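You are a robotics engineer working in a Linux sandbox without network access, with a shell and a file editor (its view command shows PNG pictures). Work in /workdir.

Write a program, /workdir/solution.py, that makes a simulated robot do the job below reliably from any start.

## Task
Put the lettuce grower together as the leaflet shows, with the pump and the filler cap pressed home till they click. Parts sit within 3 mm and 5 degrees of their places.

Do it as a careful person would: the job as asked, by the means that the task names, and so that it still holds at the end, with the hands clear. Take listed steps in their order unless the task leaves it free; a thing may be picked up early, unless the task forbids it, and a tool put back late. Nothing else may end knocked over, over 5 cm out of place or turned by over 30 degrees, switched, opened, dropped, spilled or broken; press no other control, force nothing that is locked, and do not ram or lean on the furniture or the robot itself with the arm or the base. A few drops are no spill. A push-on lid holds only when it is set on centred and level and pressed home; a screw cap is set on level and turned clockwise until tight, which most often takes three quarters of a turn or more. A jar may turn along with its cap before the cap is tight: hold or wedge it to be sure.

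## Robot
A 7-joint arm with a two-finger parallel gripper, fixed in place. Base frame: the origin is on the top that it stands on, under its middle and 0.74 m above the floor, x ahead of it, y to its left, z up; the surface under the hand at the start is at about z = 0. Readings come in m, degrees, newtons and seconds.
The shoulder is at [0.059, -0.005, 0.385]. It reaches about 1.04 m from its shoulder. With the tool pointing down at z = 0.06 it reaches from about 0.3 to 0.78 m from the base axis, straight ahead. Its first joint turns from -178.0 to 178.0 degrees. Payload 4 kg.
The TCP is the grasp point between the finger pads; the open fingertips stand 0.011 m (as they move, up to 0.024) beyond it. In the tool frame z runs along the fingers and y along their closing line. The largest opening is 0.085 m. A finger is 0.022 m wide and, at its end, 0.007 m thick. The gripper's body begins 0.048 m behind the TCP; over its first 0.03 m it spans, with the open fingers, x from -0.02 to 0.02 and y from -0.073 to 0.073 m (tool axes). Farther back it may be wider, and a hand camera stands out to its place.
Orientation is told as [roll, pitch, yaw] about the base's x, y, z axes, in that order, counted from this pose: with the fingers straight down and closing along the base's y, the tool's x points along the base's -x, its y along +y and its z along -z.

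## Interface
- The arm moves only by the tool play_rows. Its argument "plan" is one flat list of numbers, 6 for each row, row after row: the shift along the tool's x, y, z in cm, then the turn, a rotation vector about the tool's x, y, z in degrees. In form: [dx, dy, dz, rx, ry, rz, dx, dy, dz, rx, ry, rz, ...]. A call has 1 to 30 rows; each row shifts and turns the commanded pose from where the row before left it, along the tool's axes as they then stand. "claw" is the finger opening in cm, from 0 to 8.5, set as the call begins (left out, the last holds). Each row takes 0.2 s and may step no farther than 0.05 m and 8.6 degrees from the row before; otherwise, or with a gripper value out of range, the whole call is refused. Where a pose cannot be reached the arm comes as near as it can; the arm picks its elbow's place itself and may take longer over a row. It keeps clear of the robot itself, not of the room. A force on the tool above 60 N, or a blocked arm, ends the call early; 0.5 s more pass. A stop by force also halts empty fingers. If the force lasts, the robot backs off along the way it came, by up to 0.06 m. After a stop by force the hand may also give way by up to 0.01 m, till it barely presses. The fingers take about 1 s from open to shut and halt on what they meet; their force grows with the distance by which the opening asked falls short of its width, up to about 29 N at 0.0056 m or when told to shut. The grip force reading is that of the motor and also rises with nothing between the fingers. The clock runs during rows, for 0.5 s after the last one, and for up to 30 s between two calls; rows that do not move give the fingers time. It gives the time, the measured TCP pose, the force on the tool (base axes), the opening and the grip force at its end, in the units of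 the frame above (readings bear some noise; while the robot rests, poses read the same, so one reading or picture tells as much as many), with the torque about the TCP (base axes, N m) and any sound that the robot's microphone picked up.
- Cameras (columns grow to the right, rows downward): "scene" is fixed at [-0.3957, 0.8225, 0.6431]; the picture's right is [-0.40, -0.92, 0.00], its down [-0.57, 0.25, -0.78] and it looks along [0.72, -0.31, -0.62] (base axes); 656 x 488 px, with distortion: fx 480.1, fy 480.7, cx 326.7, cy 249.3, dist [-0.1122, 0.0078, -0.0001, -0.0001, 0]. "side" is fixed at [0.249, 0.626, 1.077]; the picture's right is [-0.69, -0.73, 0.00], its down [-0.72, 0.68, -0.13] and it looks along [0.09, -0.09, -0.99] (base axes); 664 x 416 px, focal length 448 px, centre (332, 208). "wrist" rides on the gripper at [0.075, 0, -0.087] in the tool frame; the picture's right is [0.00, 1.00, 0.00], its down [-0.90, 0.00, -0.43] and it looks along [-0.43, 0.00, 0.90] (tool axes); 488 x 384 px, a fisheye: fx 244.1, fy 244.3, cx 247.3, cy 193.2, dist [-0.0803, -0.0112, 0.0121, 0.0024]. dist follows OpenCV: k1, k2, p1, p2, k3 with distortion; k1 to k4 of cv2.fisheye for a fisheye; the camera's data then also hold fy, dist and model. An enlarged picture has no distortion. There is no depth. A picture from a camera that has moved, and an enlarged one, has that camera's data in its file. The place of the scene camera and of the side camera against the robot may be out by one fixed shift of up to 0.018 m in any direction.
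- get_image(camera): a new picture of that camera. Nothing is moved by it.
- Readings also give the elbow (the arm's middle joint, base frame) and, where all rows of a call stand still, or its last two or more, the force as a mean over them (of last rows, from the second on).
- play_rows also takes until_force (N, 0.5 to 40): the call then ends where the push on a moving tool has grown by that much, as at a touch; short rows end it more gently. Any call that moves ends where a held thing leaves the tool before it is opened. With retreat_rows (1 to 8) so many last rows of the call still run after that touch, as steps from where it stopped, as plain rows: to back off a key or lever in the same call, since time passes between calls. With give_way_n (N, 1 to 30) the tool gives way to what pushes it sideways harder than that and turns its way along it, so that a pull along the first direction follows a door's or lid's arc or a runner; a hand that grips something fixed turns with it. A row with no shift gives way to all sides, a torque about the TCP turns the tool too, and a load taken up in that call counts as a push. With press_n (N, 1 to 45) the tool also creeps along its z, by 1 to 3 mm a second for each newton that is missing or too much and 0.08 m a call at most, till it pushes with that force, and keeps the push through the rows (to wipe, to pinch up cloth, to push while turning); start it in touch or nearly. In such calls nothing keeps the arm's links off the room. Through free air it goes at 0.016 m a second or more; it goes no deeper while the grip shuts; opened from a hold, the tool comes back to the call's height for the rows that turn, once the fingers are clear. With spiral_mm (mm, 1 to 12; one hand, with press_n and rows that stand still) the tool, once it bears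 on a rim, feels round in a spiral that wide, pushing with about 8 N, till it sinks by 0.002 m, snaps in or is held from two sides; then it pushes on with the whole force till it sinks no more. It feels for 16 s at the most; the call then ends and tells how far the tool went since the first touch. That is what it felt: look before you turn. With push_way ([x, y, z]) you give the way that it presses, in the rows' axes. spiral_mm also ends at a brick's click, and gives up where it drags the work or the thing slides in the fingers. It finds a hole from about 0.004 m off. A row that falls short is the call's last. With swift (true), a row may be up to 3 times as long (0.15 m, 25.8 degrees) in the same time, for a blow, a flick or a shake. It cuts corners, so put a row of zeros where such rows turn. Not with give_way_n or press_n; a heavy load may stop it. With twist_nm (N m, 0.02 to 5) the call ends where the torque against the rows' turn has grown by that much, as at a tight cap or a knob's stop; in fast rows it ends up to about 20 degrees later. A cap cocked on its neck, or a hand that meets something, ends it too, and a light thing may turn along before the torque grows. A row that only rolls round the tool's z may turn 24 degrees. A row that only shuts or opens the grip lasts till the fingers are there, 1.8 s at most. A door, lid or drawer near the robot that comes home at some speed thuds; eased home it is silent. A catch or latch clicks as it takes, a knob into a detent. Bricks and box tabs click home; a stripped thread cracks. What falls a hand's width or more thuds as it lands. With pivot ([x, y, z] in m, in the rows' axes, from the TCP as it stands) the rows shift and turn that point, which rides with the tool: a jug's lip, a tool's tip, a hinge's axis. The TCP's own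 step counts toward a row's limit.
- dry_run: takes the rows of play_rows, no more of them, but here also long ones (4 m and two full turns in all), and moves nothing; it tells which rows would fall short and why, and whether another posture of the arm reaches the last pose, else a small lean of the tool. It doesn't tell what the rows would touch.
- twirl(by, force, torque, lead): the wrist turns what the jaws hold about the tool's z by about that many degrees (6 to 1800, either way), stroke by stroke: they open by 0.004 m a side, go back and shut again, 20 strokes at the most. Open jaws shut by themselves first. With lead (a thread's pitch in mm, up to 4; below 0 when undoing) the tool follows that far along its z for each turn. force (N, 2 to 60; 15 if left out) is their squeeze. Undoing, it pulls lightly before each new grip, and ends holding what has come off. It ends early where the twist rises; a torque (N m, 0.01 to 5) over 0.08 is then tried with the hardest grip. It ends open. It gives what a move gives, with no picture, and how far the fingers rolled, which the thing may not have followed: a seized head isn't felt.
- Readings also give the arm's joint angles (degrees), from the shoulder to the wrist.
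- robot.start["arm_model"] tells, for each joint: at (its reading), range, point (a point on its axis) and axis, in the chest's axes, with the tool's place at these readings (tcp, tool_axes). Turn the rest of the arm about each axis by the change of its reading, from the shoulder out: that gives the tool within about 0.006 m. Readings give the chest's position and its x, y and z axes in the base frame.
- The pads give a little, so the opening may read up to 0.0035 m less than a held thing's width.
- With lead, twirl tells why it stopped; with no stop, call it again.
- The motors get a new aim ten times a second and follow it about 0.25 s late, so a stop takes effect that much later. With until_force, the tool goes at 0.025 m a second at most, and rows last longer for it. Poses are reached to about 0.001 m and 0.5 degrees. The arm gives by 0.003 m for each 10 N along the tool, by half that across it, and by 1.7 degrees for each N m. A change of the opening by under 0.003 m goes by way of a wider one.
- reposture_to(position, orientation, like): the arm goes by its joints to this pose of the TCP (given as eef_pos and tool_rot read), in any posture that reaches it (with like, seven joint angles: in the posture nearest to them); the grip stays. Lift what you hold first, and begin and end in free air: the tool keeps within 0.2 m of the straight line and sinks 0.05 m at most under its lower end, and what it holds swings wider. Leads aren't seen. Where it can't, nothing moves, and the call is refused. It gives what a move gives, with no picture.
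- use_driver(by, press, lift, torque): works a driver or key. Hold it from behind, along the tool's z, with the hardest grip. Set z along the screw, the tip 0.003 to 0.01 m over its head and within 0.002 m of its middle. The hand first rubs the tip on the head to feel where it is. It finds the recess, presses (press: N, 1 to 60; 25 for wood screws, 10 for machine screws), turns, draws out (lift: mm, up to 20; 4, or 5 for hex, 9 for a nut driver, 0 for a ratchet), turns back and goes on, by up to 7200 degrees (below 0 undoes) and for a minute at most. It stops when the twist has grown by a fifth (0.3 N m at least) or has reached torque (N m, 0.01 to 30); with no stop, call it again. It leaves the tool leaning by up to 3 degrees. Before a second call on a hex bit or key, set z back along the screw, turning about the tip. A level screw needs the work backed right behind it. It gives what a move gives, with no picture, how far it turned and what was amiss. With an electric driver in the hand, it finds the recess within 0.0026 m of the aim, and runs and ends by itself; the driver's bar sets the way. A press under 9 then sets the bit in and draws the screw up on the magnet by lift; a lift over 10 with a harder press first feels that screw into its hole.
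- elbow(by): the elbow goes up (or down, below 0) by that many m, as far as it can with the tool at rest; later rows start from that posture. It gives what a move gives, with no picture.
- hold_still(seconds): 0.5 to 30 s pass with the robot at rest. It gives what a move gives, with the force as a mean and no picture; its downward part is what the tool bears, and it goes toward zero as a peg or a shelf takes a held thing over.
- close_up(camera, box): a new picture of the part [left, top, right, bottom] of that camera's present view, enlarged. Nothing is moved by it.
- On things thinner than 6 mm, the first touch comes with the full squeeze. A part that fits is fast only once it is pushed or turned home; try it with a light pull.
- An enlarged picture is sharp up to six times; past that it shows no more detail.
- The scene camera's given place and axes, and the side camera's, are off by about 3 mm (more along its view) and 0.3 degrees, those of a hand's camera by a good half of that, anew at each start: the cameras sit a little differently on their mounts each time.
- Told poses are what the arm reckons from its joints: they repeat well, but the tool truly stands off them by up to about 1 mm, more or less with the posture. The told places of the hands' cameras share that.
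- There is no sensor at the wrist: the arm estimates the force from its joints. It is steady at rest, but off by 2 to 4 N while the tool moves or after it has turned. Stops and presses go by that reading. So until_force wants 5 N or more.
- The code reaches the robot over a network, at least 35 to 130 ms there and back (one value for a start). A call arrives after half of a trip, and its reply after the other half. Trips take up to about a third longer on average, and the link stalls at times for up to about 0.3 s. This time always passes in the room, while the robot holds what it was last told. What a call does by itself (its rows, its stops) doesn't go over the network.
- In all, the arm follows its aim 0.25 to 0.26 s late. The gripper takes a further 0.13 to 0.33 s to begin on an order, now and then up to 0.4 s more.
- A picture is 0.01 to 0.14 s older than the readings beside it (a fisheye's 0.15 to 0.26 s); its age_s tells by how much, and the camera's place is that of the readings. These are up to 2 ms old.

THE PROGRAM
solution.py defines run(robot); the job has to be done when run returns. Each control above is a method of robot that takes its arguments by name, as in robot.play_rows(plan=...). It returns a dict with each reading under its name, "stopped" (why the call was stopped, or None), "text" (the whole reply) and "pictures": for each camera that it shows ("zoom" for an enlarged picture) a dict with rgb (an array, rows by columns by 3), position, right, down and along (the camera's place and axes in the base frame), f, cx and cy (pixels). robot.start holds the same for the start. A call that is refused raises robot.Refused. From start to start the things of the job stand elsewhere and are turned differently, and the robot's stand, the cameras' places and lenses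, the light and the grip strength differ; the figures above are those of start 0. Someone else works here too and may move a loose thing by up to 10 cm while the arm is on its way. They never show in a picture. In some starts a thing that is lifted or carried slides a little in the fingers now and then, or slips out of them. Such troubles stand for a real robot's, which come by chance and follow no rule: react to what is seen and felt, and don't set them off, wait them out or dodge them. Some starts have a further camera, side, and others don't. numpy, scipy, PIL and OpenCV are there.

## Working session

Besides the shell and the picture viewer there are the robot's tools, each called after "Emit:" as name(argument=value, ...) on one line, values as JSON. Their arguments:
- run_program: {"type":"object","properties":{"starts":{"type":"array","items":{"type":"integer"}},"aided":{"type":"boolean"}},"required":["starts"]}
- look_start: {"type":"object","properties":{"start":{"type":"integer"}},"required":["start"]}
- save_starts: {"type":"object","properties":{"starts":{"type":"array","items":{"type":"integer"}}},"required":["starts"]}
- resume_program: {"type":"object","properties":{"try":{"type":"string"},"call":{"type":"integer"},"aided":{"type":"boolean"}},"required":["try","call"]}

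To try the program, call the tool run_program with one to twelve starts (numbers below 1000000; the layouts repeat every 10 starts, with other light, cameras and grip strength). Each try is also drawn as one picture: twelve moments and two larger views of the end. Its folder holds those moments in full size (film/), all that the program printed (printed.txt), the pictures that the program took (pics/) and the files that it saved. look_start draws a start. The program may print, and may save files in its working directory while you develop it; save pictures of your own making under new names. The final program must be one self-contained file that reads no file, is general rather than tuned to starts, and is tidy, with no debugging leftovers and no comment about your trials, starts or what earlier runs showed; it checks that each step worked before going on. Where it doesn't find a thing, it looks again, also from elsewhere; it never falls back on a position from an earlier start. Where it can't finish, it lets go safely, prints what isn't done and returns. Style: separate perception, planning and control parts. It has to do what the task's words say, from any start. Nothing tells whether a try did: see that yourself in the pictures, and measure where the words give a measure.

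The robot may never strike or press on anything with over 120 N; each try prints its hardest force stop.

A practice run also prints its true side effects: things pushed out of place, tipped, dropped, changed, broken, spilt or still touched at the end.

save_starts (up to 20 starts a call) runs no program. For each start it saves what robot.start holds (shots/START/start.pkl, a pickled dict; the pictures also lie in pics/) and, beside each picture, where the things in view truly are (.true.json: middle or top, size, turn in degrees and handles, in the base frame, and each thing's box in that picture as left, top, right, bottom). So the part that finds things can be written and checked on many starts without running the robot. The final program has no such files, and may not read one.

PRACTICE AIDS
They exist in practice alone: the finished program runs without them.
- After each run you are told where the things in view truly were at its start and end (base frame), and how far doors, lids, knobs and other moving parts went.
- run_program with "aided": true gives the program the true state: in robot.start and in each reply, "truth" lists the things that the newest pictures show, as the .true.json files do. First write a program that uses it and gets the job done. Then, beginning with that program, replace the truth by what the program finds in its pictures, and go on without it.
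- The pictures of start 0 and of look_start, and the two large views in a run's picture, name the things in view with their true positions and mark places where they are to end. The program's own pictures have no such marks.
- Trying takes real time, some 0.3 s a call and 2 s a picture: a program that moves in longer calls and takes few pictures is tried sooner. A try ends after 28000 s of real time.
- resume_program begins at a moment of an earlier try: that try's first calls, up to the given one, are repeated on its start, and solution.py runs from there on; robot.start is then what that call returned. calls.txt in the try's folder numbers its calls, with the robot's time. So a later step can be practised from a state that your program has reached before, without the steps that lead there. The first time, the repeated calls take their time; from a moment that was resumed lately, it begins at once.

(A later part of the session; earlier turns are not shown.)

View /workdir/m_scene.png

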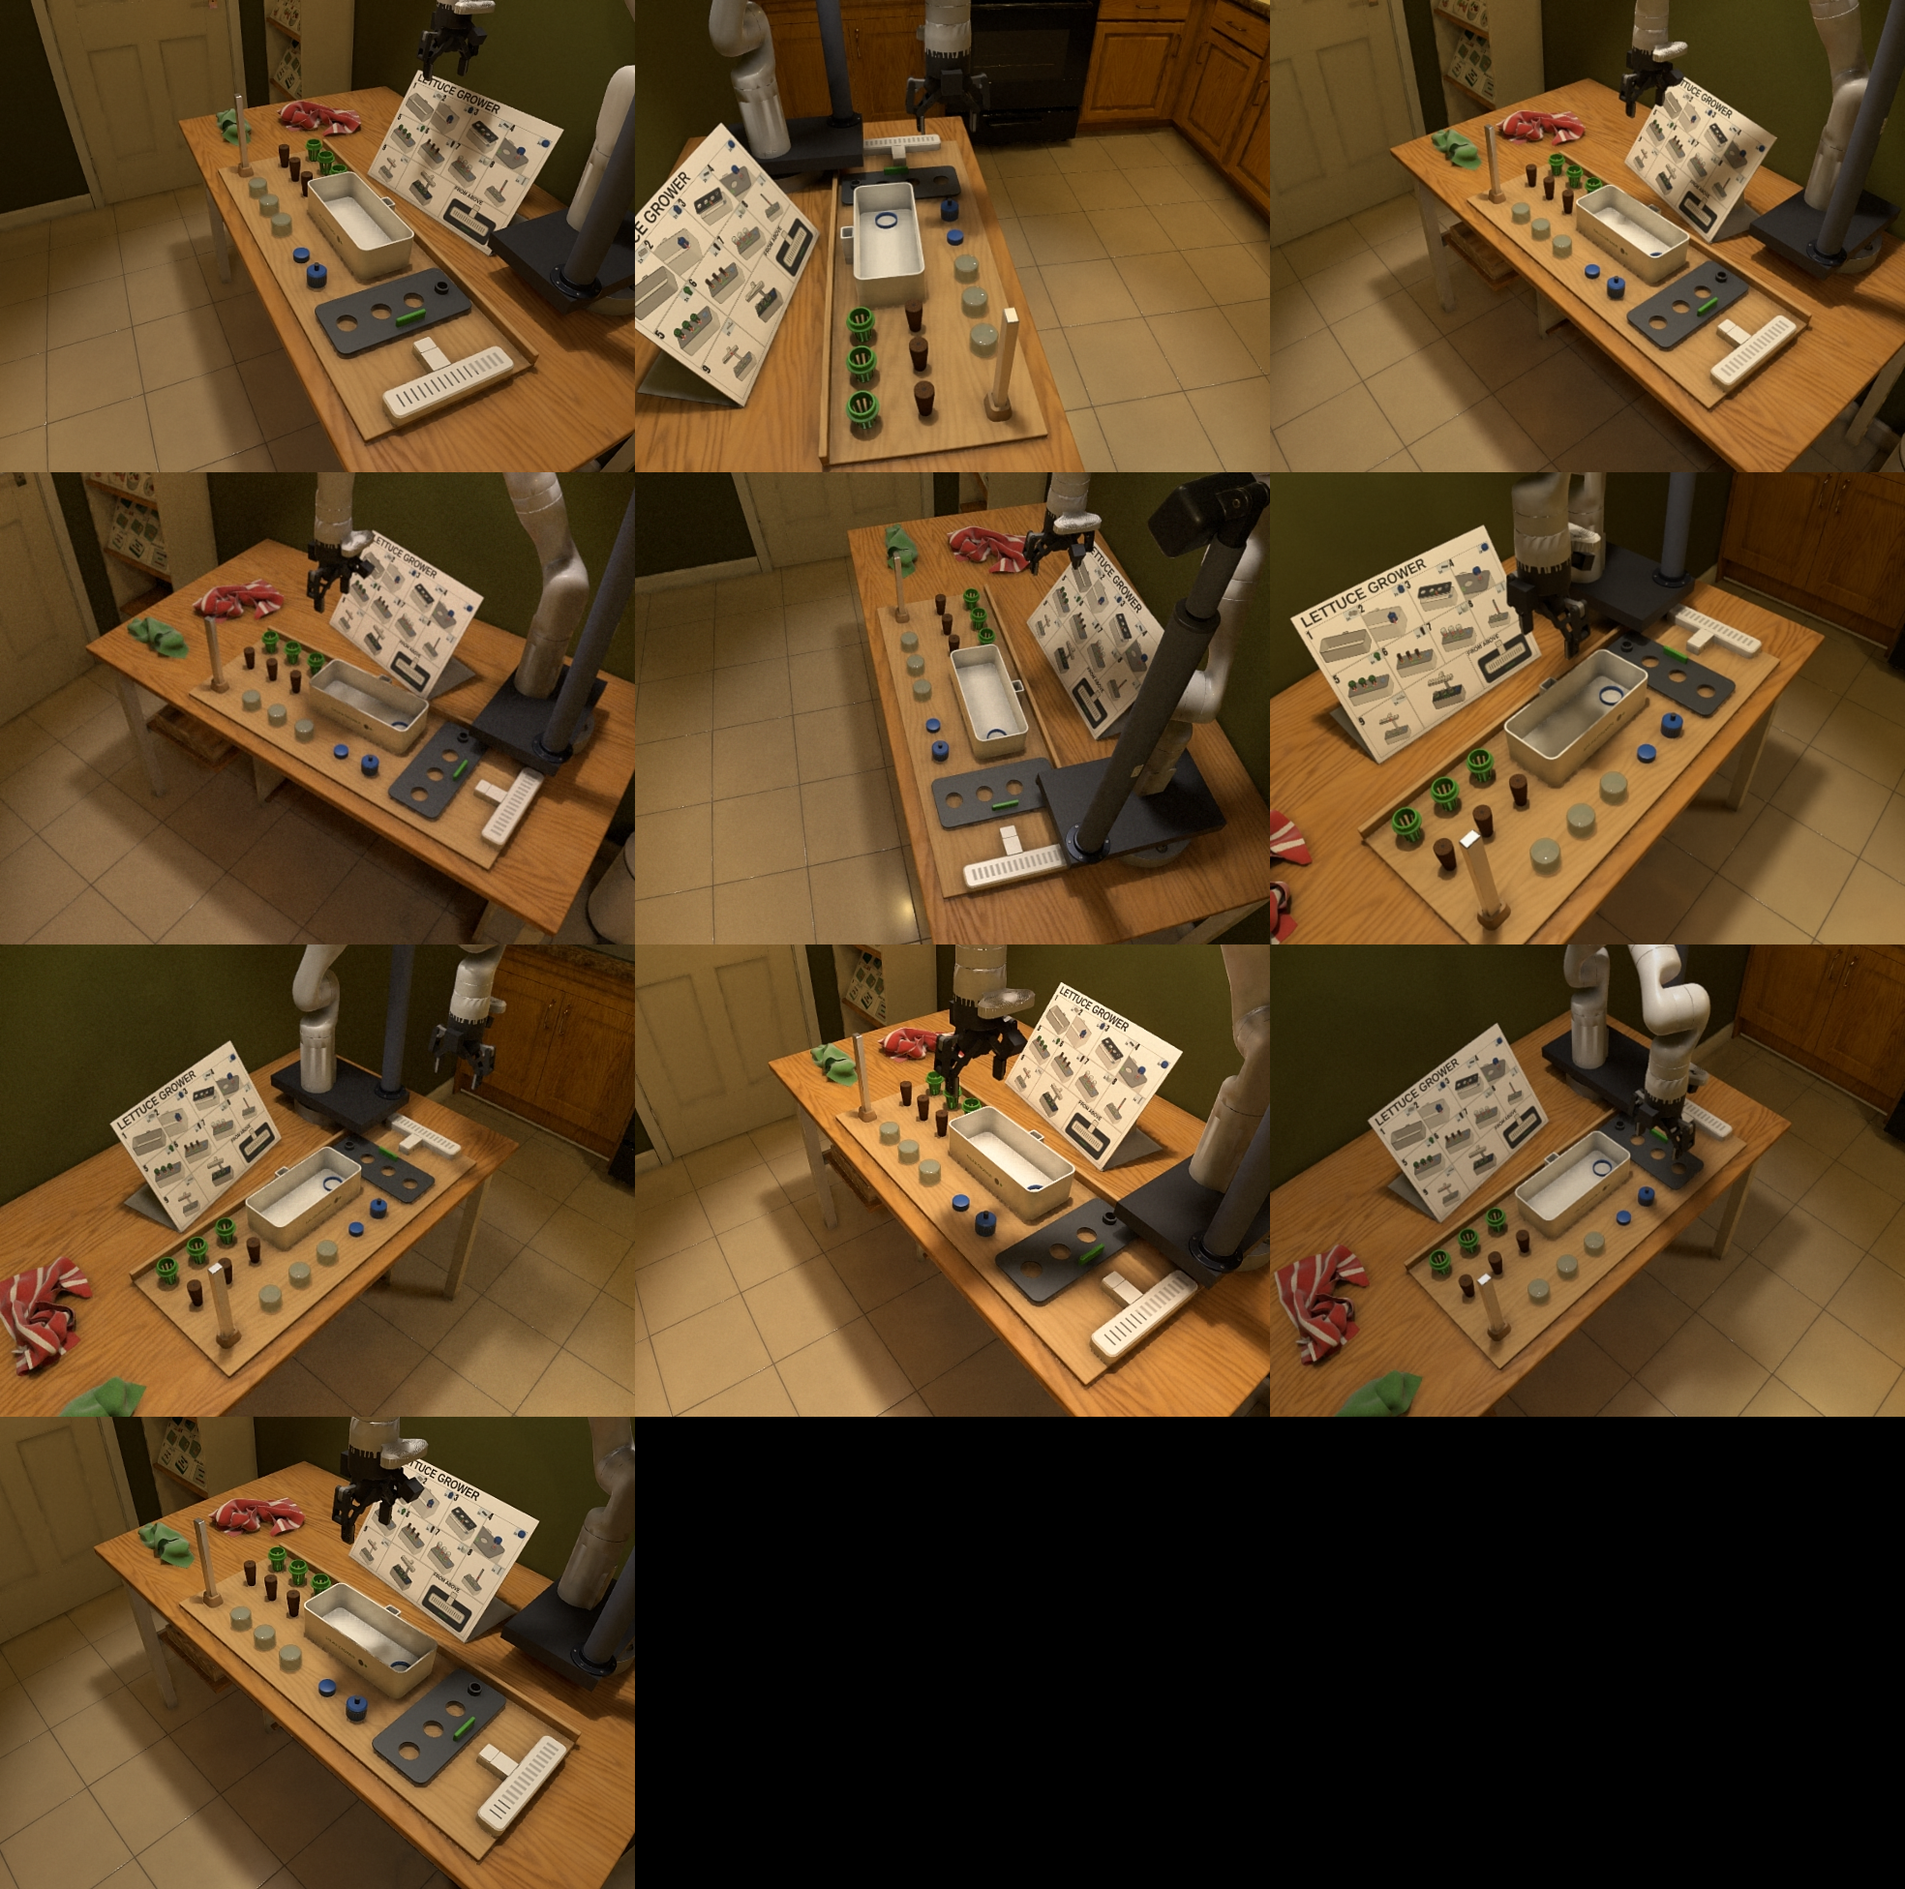

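View /workdir/m_side.png

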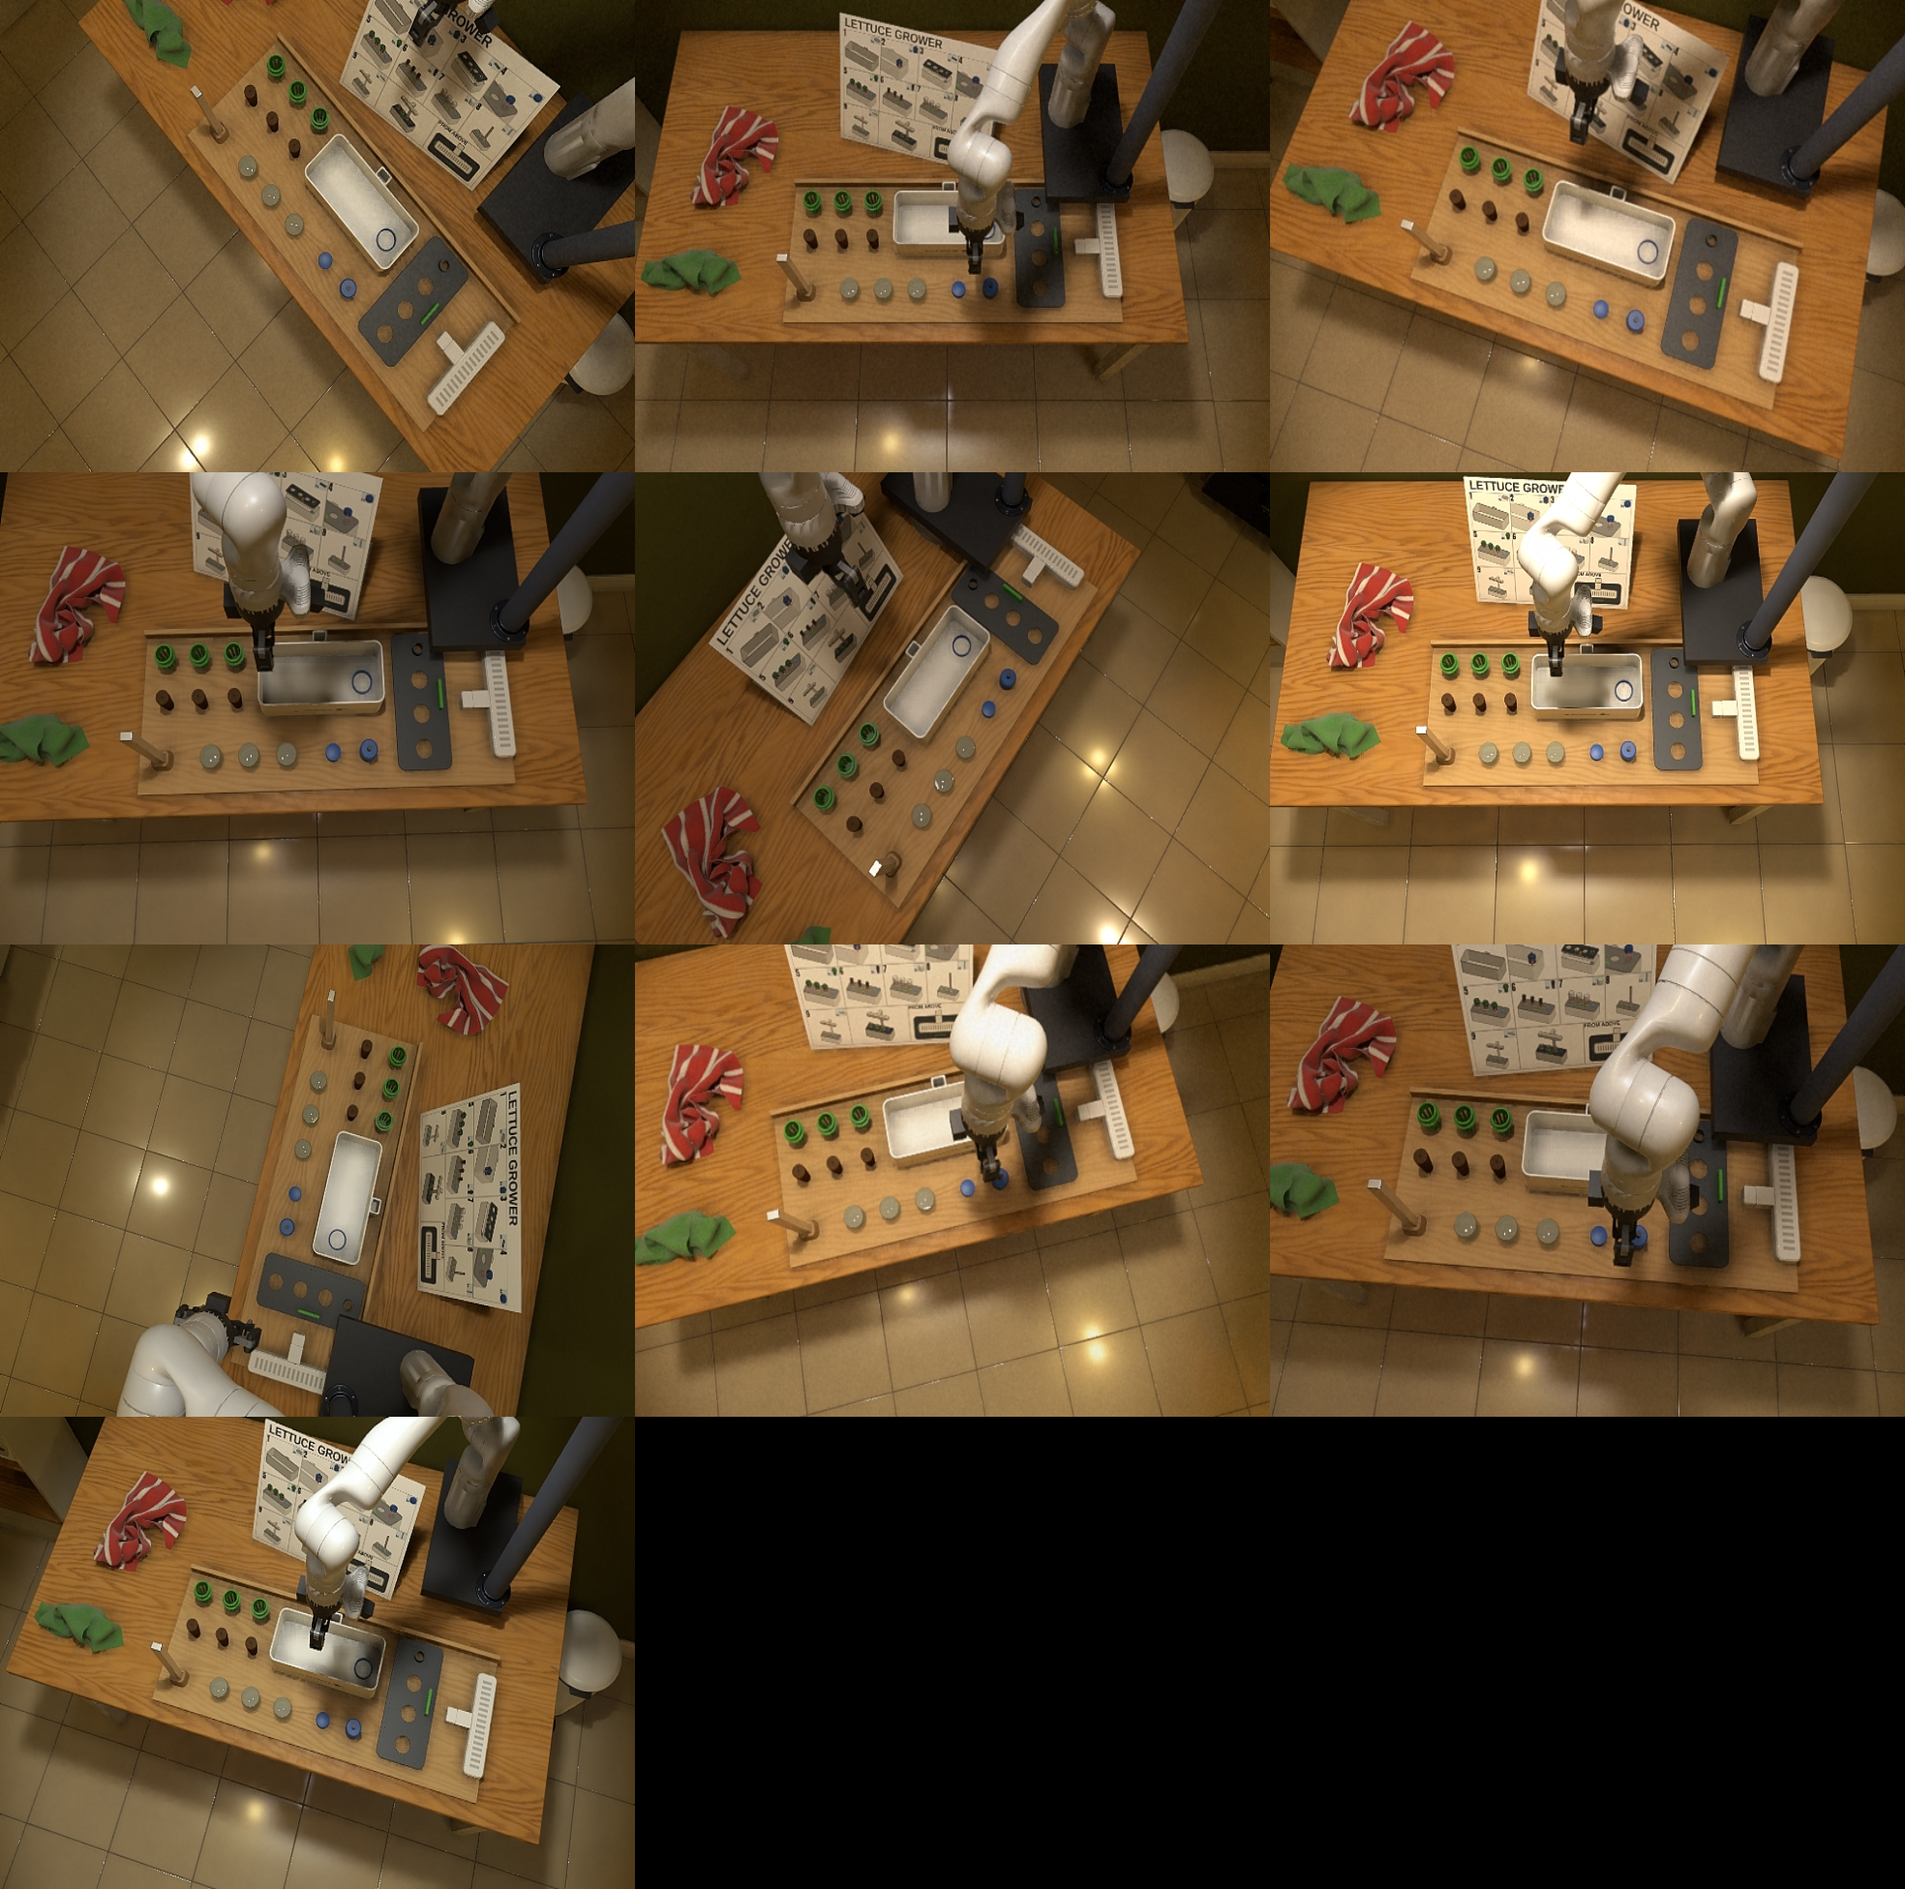

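```bash
cd /workdir; cat > solution.py <<'EOF'
import numpy as np, cv2, pickle
def run(robot):
    def z(cam, box, name):
        r = robot.close_up(camera=cam, box=box)
        p = r['pictures']['zoom']
        print(name, {k:(v if k!='rgb' else v.shape) for k,v in p.items()})
        cv2.imwrite(name+'.png', p['rgb'][...,::-1])
    z('scene',[10,90,290,340],'leaf')
    z('scene',[20,130,140,230],'leaf1')
    z('scene',[120,100,240,200],'leaf2')
    z('scene',[60,190,180,290],'leaf3')
    z('scene',[160,150,280,250],'leaf4')
    z('scene',[80,240,200,340],'leaf5')
    z('scene',[180,190,300,290],'leaf6')
EOF
```

```text
(no output)
```

Emit:
run_program(starts=[5])

```text
start 5: the program ran to its end; ended at 1 s after 7 calls; force stops 0; side effects: none; picture: runs/002_start5/film.png
truly, at the start (base frame, m): grow deck middle [0.138, 0.298, 0.027], turned -90.0 degrees; net basket middle [0.572, 0.203, 0.04], turned -180.0 degrees; seed pod middle [0.567, 0.293, 0.043], turned -180.0 degrees; clear dome middle [0.452, 0.403, 0.031], turned -180.0 degrees; net basket middle [0.652, 0.203, 0.04], turned -180.0 degrees; seed pod middle [0.647, 0.293, 0.043], turned -180.0 degrees; clear dome middle [0.537, 0.403, 0.031], turned -180.0 degrees; net basket middle [0.732, 0.203, 0.04], turned -180.0 degrees; seed pod middle [0.727, 0.293, 0.043], turned -180.0 degrees; clear dome middle [0.622, 0.403, 0.031], turned -180.0 degrees; lamp post middle [0.737, 0.403, 0.122], turned -180.0 degrees; lamp hood middle [-0.012, 0.303, 0.024], turned -90.0 degrees; water pump middle [0.267, 0.398, 0.036], turned -180.0 degrees; filler cap middle [0.347, 0.398, 0.02], turned -180.0 degrees; grower tank middle [0.372, 0.245, 0.051], turned -180.0 degrees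; grower board middle [0.362, 0.303, 0.019], turned -180.0 degrees
truly, at the end (base frame, m): grow deck middle [0.138, 0.298, 0.027], turned -90.0 degrees; net basket middle [0.572, 0.203, 0.04], turned -180.0 degrees; seed pod middle [0.567, 0.293, 0.043], turned -180.0 degrees; clear dome middle [0.452, 0.403, 0.031], turned -180.0 degrees; net basket middle [0.652, 0.203, 0.04], turned -180.0 degrees; seed pod middle [0.647, 0.293, 0.043], turned -180.0 degrees; clear dome middle [0.537, 0.403, 0.031], turned -180.0 degrees; net basket middle [0.732, 0.203, 0.04], turned -180.0 degrees; seed pod middle [0.727, 0.293, 0.043], turned -180.0 degrees; clear dome middle [0.622, 0.403, 0.031], turned -180.0 degrees; lamp post middle [0.737, 0.403, 0.122], turned -180.0 degrees; lamp hood middle [-0.012, 0.303, 0.024], turned -90.0 degrees; water pump middle [0.267, 0.398, 0.036], turned -180.0 degrees; filler cap middle [0.347, 0.398, 0.02], turned -180.0 degrees; grower tank middle [0.372, 0.245, 0.051], turned -180.0 degrees; grower board middle [0.362, 0.303, 0.019], turned -180.0 degrees
leaf {'position': array([0.9004, 0.7255, 0.7909]), 'right': array([-0.646 ,  0.7634,  0.    ]), 'down': array([ 0.5564,  0.4708, -0.6847]), 'along': array([-0.5227, -0.4423, -0.7289]), 'f': 1060.3, 'cx': 672.1, 'cy': 312.1, 'age_s': 0.129, 'rgb': (489, 656, 3)}
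leaf1 {'position': array([0.9004, 0.7255, 0.7909]), 'right': array([-0.646 ,  0.7634,  0.    ]), 'down': array([ 0.5564,  0.4708, -0.6847]), 'along': array([-0.5227, -0.4423, -0.7289]), 'f': 2650.2, 'cx': 1516.7, 'cy': 580.1, 'age_s': 0.129, 'rgb': (489, 656, 3)}
leaf2 {'position': array([0.9004, 0.7255, 0.7909]), 'right': array([-0.646 ,  0.7634,  0.    ]), 'down': array([ 0.5564,  0.4708, -0.6847]), 'along': array([-0.5227, -0.4423, -0.7289]), 'f': 2681.8, 'cx': 1034.4, 'cy': 722.5, 'age_s': 0.116, 'rgb': (489, 656, 3)}
leaf3 {'position': array([0.9004, 0.7255, 0.7909]), 'right': array([-0.646 ,  0.7634,  0.    ]), 'down': array([ 0.5564,  0.4708, -0.6847]), 'along': array([-0.5227, -0.4423, -0.7289]), 'f': 2700.2, 'cx': 1333.1, 'cy': 289.8, 'age_s': 0.113, 'rgb': (489, 656, 3)}
leaf4 {'position': array([0.9004, 0.7255, 0.7909]), 'right': array([-0.646 ,  0.7634,  0.    ]), 'down': array([ 0.5564,  0.4708, -0.6847]), 'along': array([-0.5227, -0.4423, -0.7289]), 'f': 2737.8, 'cx': 849.0, 'cy': 485.3, 'age_s': 0.133, 'rgb': (489, 656, 3)}
leaf5 {'position': array([0.9004, 0.7255, 0.7909]), 'right': array([-0.646 ,  0.7634,  0.    ]), 'down': array([ 0.5564,  0.4708, -0.6847]), 'along': array([-0.5227, -0.4423, -0.7289]), 'f': 2704.9, 'cx': 1235.7, 'cy': 45.3, 'age_s': 0.134, 'rgb': (489, 656, 3)}
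leaf6 {'position': array([0.9004, 0.7255, 0.7909]), 'right': array([-0.646 ,  0.7634,  0.    ]), 'down': array([ 0.5564,  0.4708, -0.6847]), 'along': array([-0.5227, -0.4423, -0.7289]), 'f': 2749.8, 'cx': 751.7, 'cy': 290.0, 'age_s': 0.141, 'rgb': (489, 656, 3)}
```

```bash
cd /workdir; ls runs/002_start5 runs/002_start5/*/ | head -60; cd runs/002_start5; python3 -c "
import cv2,numpy as np,glob
f=[glob.glob(f'**/leaf{i}.png',recursive=True)[0] for i in range(1,7)]
I=[cv2.imread(x) for x in f]
cv2.imwrite('/workdir/v.png',np.vstack([np.hstack(I[0:2]),np.hstack(I[2:4]),np.hstack(I[4:6])]))"
```

```text
runs/002_start5:
calls.txt
film
film.png
leaf.png
leaf1.png
leaf2.png
leaf3.png
leaf4.png
leaf5.png
leaf6.png
pics
printed.txt
solution.py

runs/002_start5/film/:
00_0s.png
01_0s.png
02_0s.png
03_0s.png
04_0s.png
05_0s.png
06_1s.png
07_1s.png
08_1s.png
09_1s.png
10_1s.png
11_1s.png

runs/002_start5/pics/:
000_scene.json
000_scene.png
000_side.json
000_side.png
000_wrist.json
000_wrist.png
001_zoom.json
001_zoom.png
002_zoom.json
002_zoom.png
003_zoom.json
003_zoom.png
004_zoom.json
004_zoom.png
005_zoom.json
005_zoom.png
006_zoom.json
006_zoom.png
007_zoom.json
007_zoom.png
```

View /workdir/v.png

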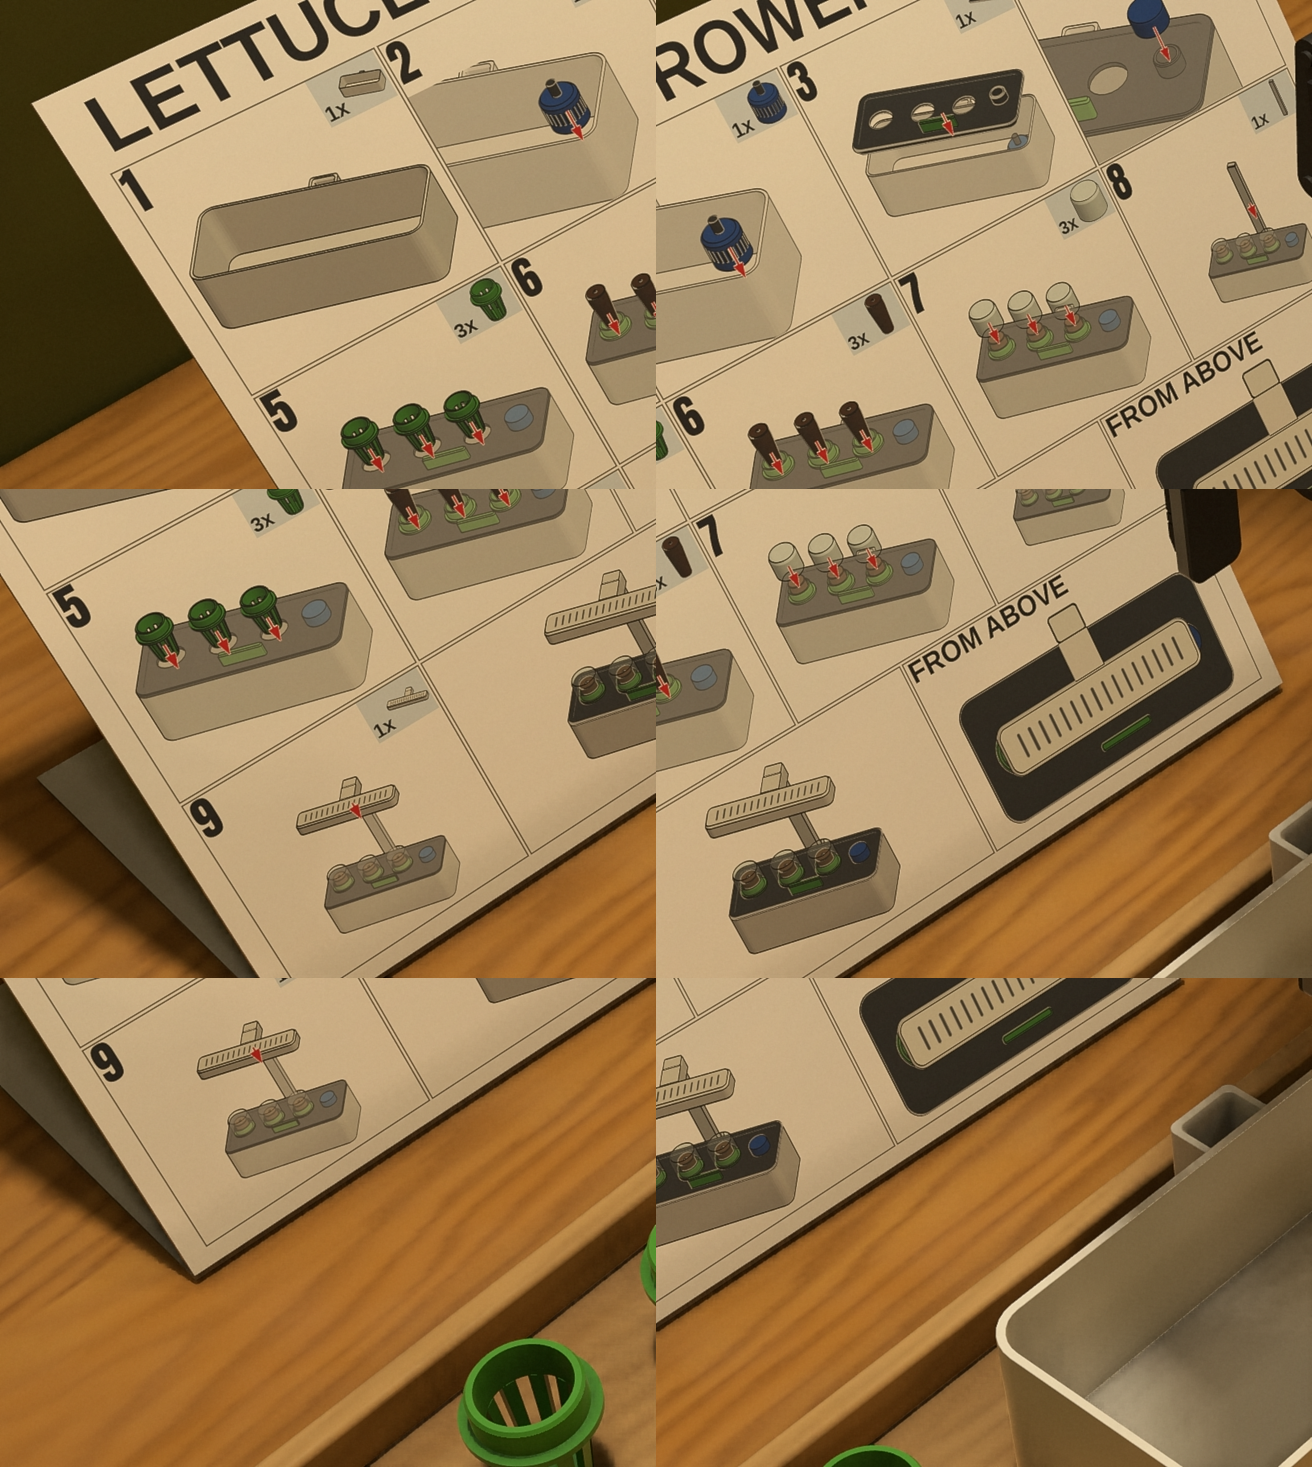

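```bash
cd /workdir
cat > solution.py <<'EOF'
import numpy as np, cv2, pickle
def proj(p,X):
    d=np.array(X)-p['position']; x=d@p['right']/(d@p['along']); y=d@p['down']/(d@p['along'])
    if 'dist' in p:
        k=p['dist']; r2=x*x+y*y; s=1+k[0]*r2+k[1]*r2*r2; x*=s;y*=s
    return p['cx']+p['f']*x,p['cy']+p['f']*y
def run(robot):
    T=robot.start['truth']
    T=T['things'] if isinstance(T,dict) else T
    print(T[0])
    seen=set()
    out={}
    for cam in ['scene','side']:
        p=robot.start['pictures'][cam]
        seen=set()
        for t in T:
            if t['name'] in seen or t['name'] in('grower board','grower leaflet'): continue
            seen.add(t['name'])
            u,v=proj(p,t['centre'])
            d=np.linalg.norm(np.array(t['centre'])-p['position'])
            h=max(max(t['size'])*0.55*p['f']/d,30)
            H,W=p['rgb'].shape[:2]
            box=[int(max(0,u-h*1.3)),int(max(0,v-h)),int(min(W,u+h*1.3)),int(min(H,v+h))]
            try:
                r=robot.close_up(camera=cam,box=box)
            except Exception as e:
                print(e); continue
            out[cam,t['name']]=r['pictures']['zoom']
    pickle.dump(out,open('zooms.pkl','wb'))
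EOF
```

```text
(no output)
```

Emit:
run_program(starts=[0,5], aided=true)

```text
start 0: the program ran to its end; ended at 1 s after 18 calls; force stops 0; side effects: none; picture: runs/003_start0/film.png
truly, at the start (base frame, m): grow deck middle [0.088, 0.448, 0.027], turned -90.0 degrees; net basket middle [0.522, 0.353, 0.04], turned -180.0 degrees; seed pod middle [0.517, 0.443, 0.043], turned -180.0 degrees; clear dome middle [0.402, 0.553, 0.031], turned -180.0 degrees; net basket middle [0.602, 0.353, 0.04], turned -180.0 degrees; seed pod middle [0.597, 0.443, 0.043], turned -180.0 degrees; clear dome middle [0.487, 0.553, 0.031], turned -180.0 degrees; net basket middle [0.682, 0.353, 0.04], turned -180.0 degrees; seed pod middle [0.677, 0.443, 0.043], turned -180.0 degrees; clear dome middle [0.572, 0.553, 0.031], turned -180.0 degrees; lamp post middle [0.687, 0.553, 0.122], turned -180.0 degrees; lamp hood middle [-0.062, 0.453, 0.024], turned -90.0 degrees; water pump middle [0.217, 0.548, 0.036], turned -180.0 degrees; filler cap middle [0.297, 0.548, 0.02], turned -180.0 degrees; grower leaflet middle [0.371, 0.114, 0.133], turned -169.0 degrees; grower tank middle [0.322, 0.395, 0.051], turned -180.0 degrees
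truly, at the end (base frame, m): grow deck middle [0.088, 0.448, 0.027], turned -90.0 degrees; net basket middle [0.522, 0.353, 0.04], turned -180.0 degrees; seed pod middle [0.517, 0.443, 0.043], turned -180.0 degrees; clear dome middle [0.402, 0.553, 0.031], turned -180.0 degrees; net basket middle [0.602, 0.353, 0.04], turned -180.0 degrees; seed pod middle [0.597, 0.443, 0.043], turned -180.0 degrees; clear dome middle [0.487, 0.553, 0.031], turned -180.0 degrees; net basket middle [0.682, 0.353, 0.04], turned -180.0 degrees; seed pod middle [0.677, 0.443, 0.043], turned -180.0 degrees; clear dome middle [0.572, 0.553, 0.031], turned -180.0 degrees; lamp post middle [0.687, 0.553, 0.122], turned -180.0 degrees; lamp hood middle [-0.062, 0.453, 0.024], turned -90.0 degrees; water pump middle [0.217, 0.548, 0.036], turned -180.0 degrees; filler cap middle [0.297, 0.548, 0.02], turned -180.0 degrees; grower leaflet middle [0.371, 0.114, 0.133], turned -169.0 degrees; grower tank middle [0.322, 0.395, 0.051], turned -180.0 degrees
{'name': 'grow deck', 'centre': [0.088, 0.448, 0.027], 'size': [0.28, 0.124, 0.03], 'yaw': -90.0, 'tilt': 0, 'foot_top_z': [0.012, 0.042]}

start 5: the program ran to its end; ended at 2 s after 18 calls; force stops 0; side effects: none; picture: runs/003_start5/film.png
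truly, at the start (base frame, m): grow deck middle [0.138, 0.298, 0.027], turned -90.0 degrees; net basket middle [0.572, 0.203, 0.04], turned -180.0 degrees; seed pod middle [0.567, 0.293, 0.043], turned -180.0 degrees; clear dome middle [0.452, 0.403, 0.031], turned -180.0 degrees; net basket middle [0.652, 0.203, 0.04], turned -180.0 degrees; seed pod middle [0.647, 0.293, 0.043], turned -180.0 degrees; clear dome middle [0.537, 0.403, 0.031], turned -180.0 degrees; net basket middle [0.732, 0.203, 0.04], turned -180.0 degrees; seed pod middle [0.727, 0.293, 0.043], turned -180.0 degrees; clear dome middle [0.622, 0.403, 0.031], turned -180.0 degrees; lamp post middle [0.737, 0.403, 0.122], turned -180.0 degrees; lamp hood middle [-0.012, 0.303, 0.024], turned -90.0 degrees; water pump middle [0.267, 0.398, 0.036], turned -180.0 degrees; filler cap middle [0.347, 0.398, 0.02], turned -180.0 degrees; grower tank middle [0.372, 0.245, 0.051], turned -180.0 degrees; grower board middle [0.362, 0.303, 0.019], turned -180.0 degrees
truly, at the end (base frame, m): grow deck middle [0.138, 0.298, 0.027], turned -90.0 degrees; net basket middle [0.572, 0.203, 0.04], turned -180.0 degrees; seed pod middle [0.567, 0.293, 0.043], turned -180.0 degrees; clear dome middle [0.452, 0.403, 0.031], turned -180.0 degrees; net basket middle [0.652, 0.203, 0.04], turned -180.0 degrees; seed pod middle [0.647, 0.293, 0.043], turned -180.0 degrees; clear dome middle [0.537, 0.403, 0.031], turned -180.0 degrees; net basket middle [0.732, 0.203, 0.04], turned -180.0 degrees; seed pod middle [0.727, 0.293, 0.043], turned -180.0 degrees; clear dome middle [0.622, 0.403, 0.031], turned -180.0 degrees; lamp post middle [0.737, 0.403, 0.122], turned -180.0 degrees; lamp hood middle [-0.012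, 0.303, 0.024], turned -90.0 degrees; water pump middle [0.267, 0.398, 0.036], turned -180.0 degrees; filler cap middle [0.347, 0.398, 0.02], turned -180.0 degrees; grower tank middle [0.372, 0.245, 0.051], turned -180.0 degrees; grower board middle [0.362, 0.303, 0.019], turned -180.0 degrees
{'name': 'grow deck', 'centre': [0.138, 0.298, 0.027], 'size': [0.28, 0.124, 0.03], 'yaw': -90.0, 'tilt': 0, 'foot_top_z': [0.012, 0.042]}
```

```bash
cd /workdir; python3 -c "
import cv2,numpy as np,pickle
a=pickle.load(open('runs/003_start0/zooms.pkl','rb'));b=pickle.load(open('runs/003_start5/zooms.pkl','rb'))
def g(d,c,n): return cv2.resize(d[c,n]['rgb'][...,::-1],(520,390))
rows=[np.hstack([g(a,'scene',n),g(b,'scene',n),g(a,'side',n)]) for n in ['grow deck','lamp hood','grower tank','lamp post']]
cv2.imwrite('v.png',np.vstack(rows))
def g(d,c,n): return cv2.resize(d[c,n]['rgb'][...,::-1],(360,270))
rows=[np.hstack([g(a,'scene',n),g(b,'scene',n),g(a,'side',n)]) for n in ['water pump','filler cap','net basket','seed pod','clear dome']]
cv2.imwrite('v2.png',np.vstack(rows))"
```

```text
(no output)
```

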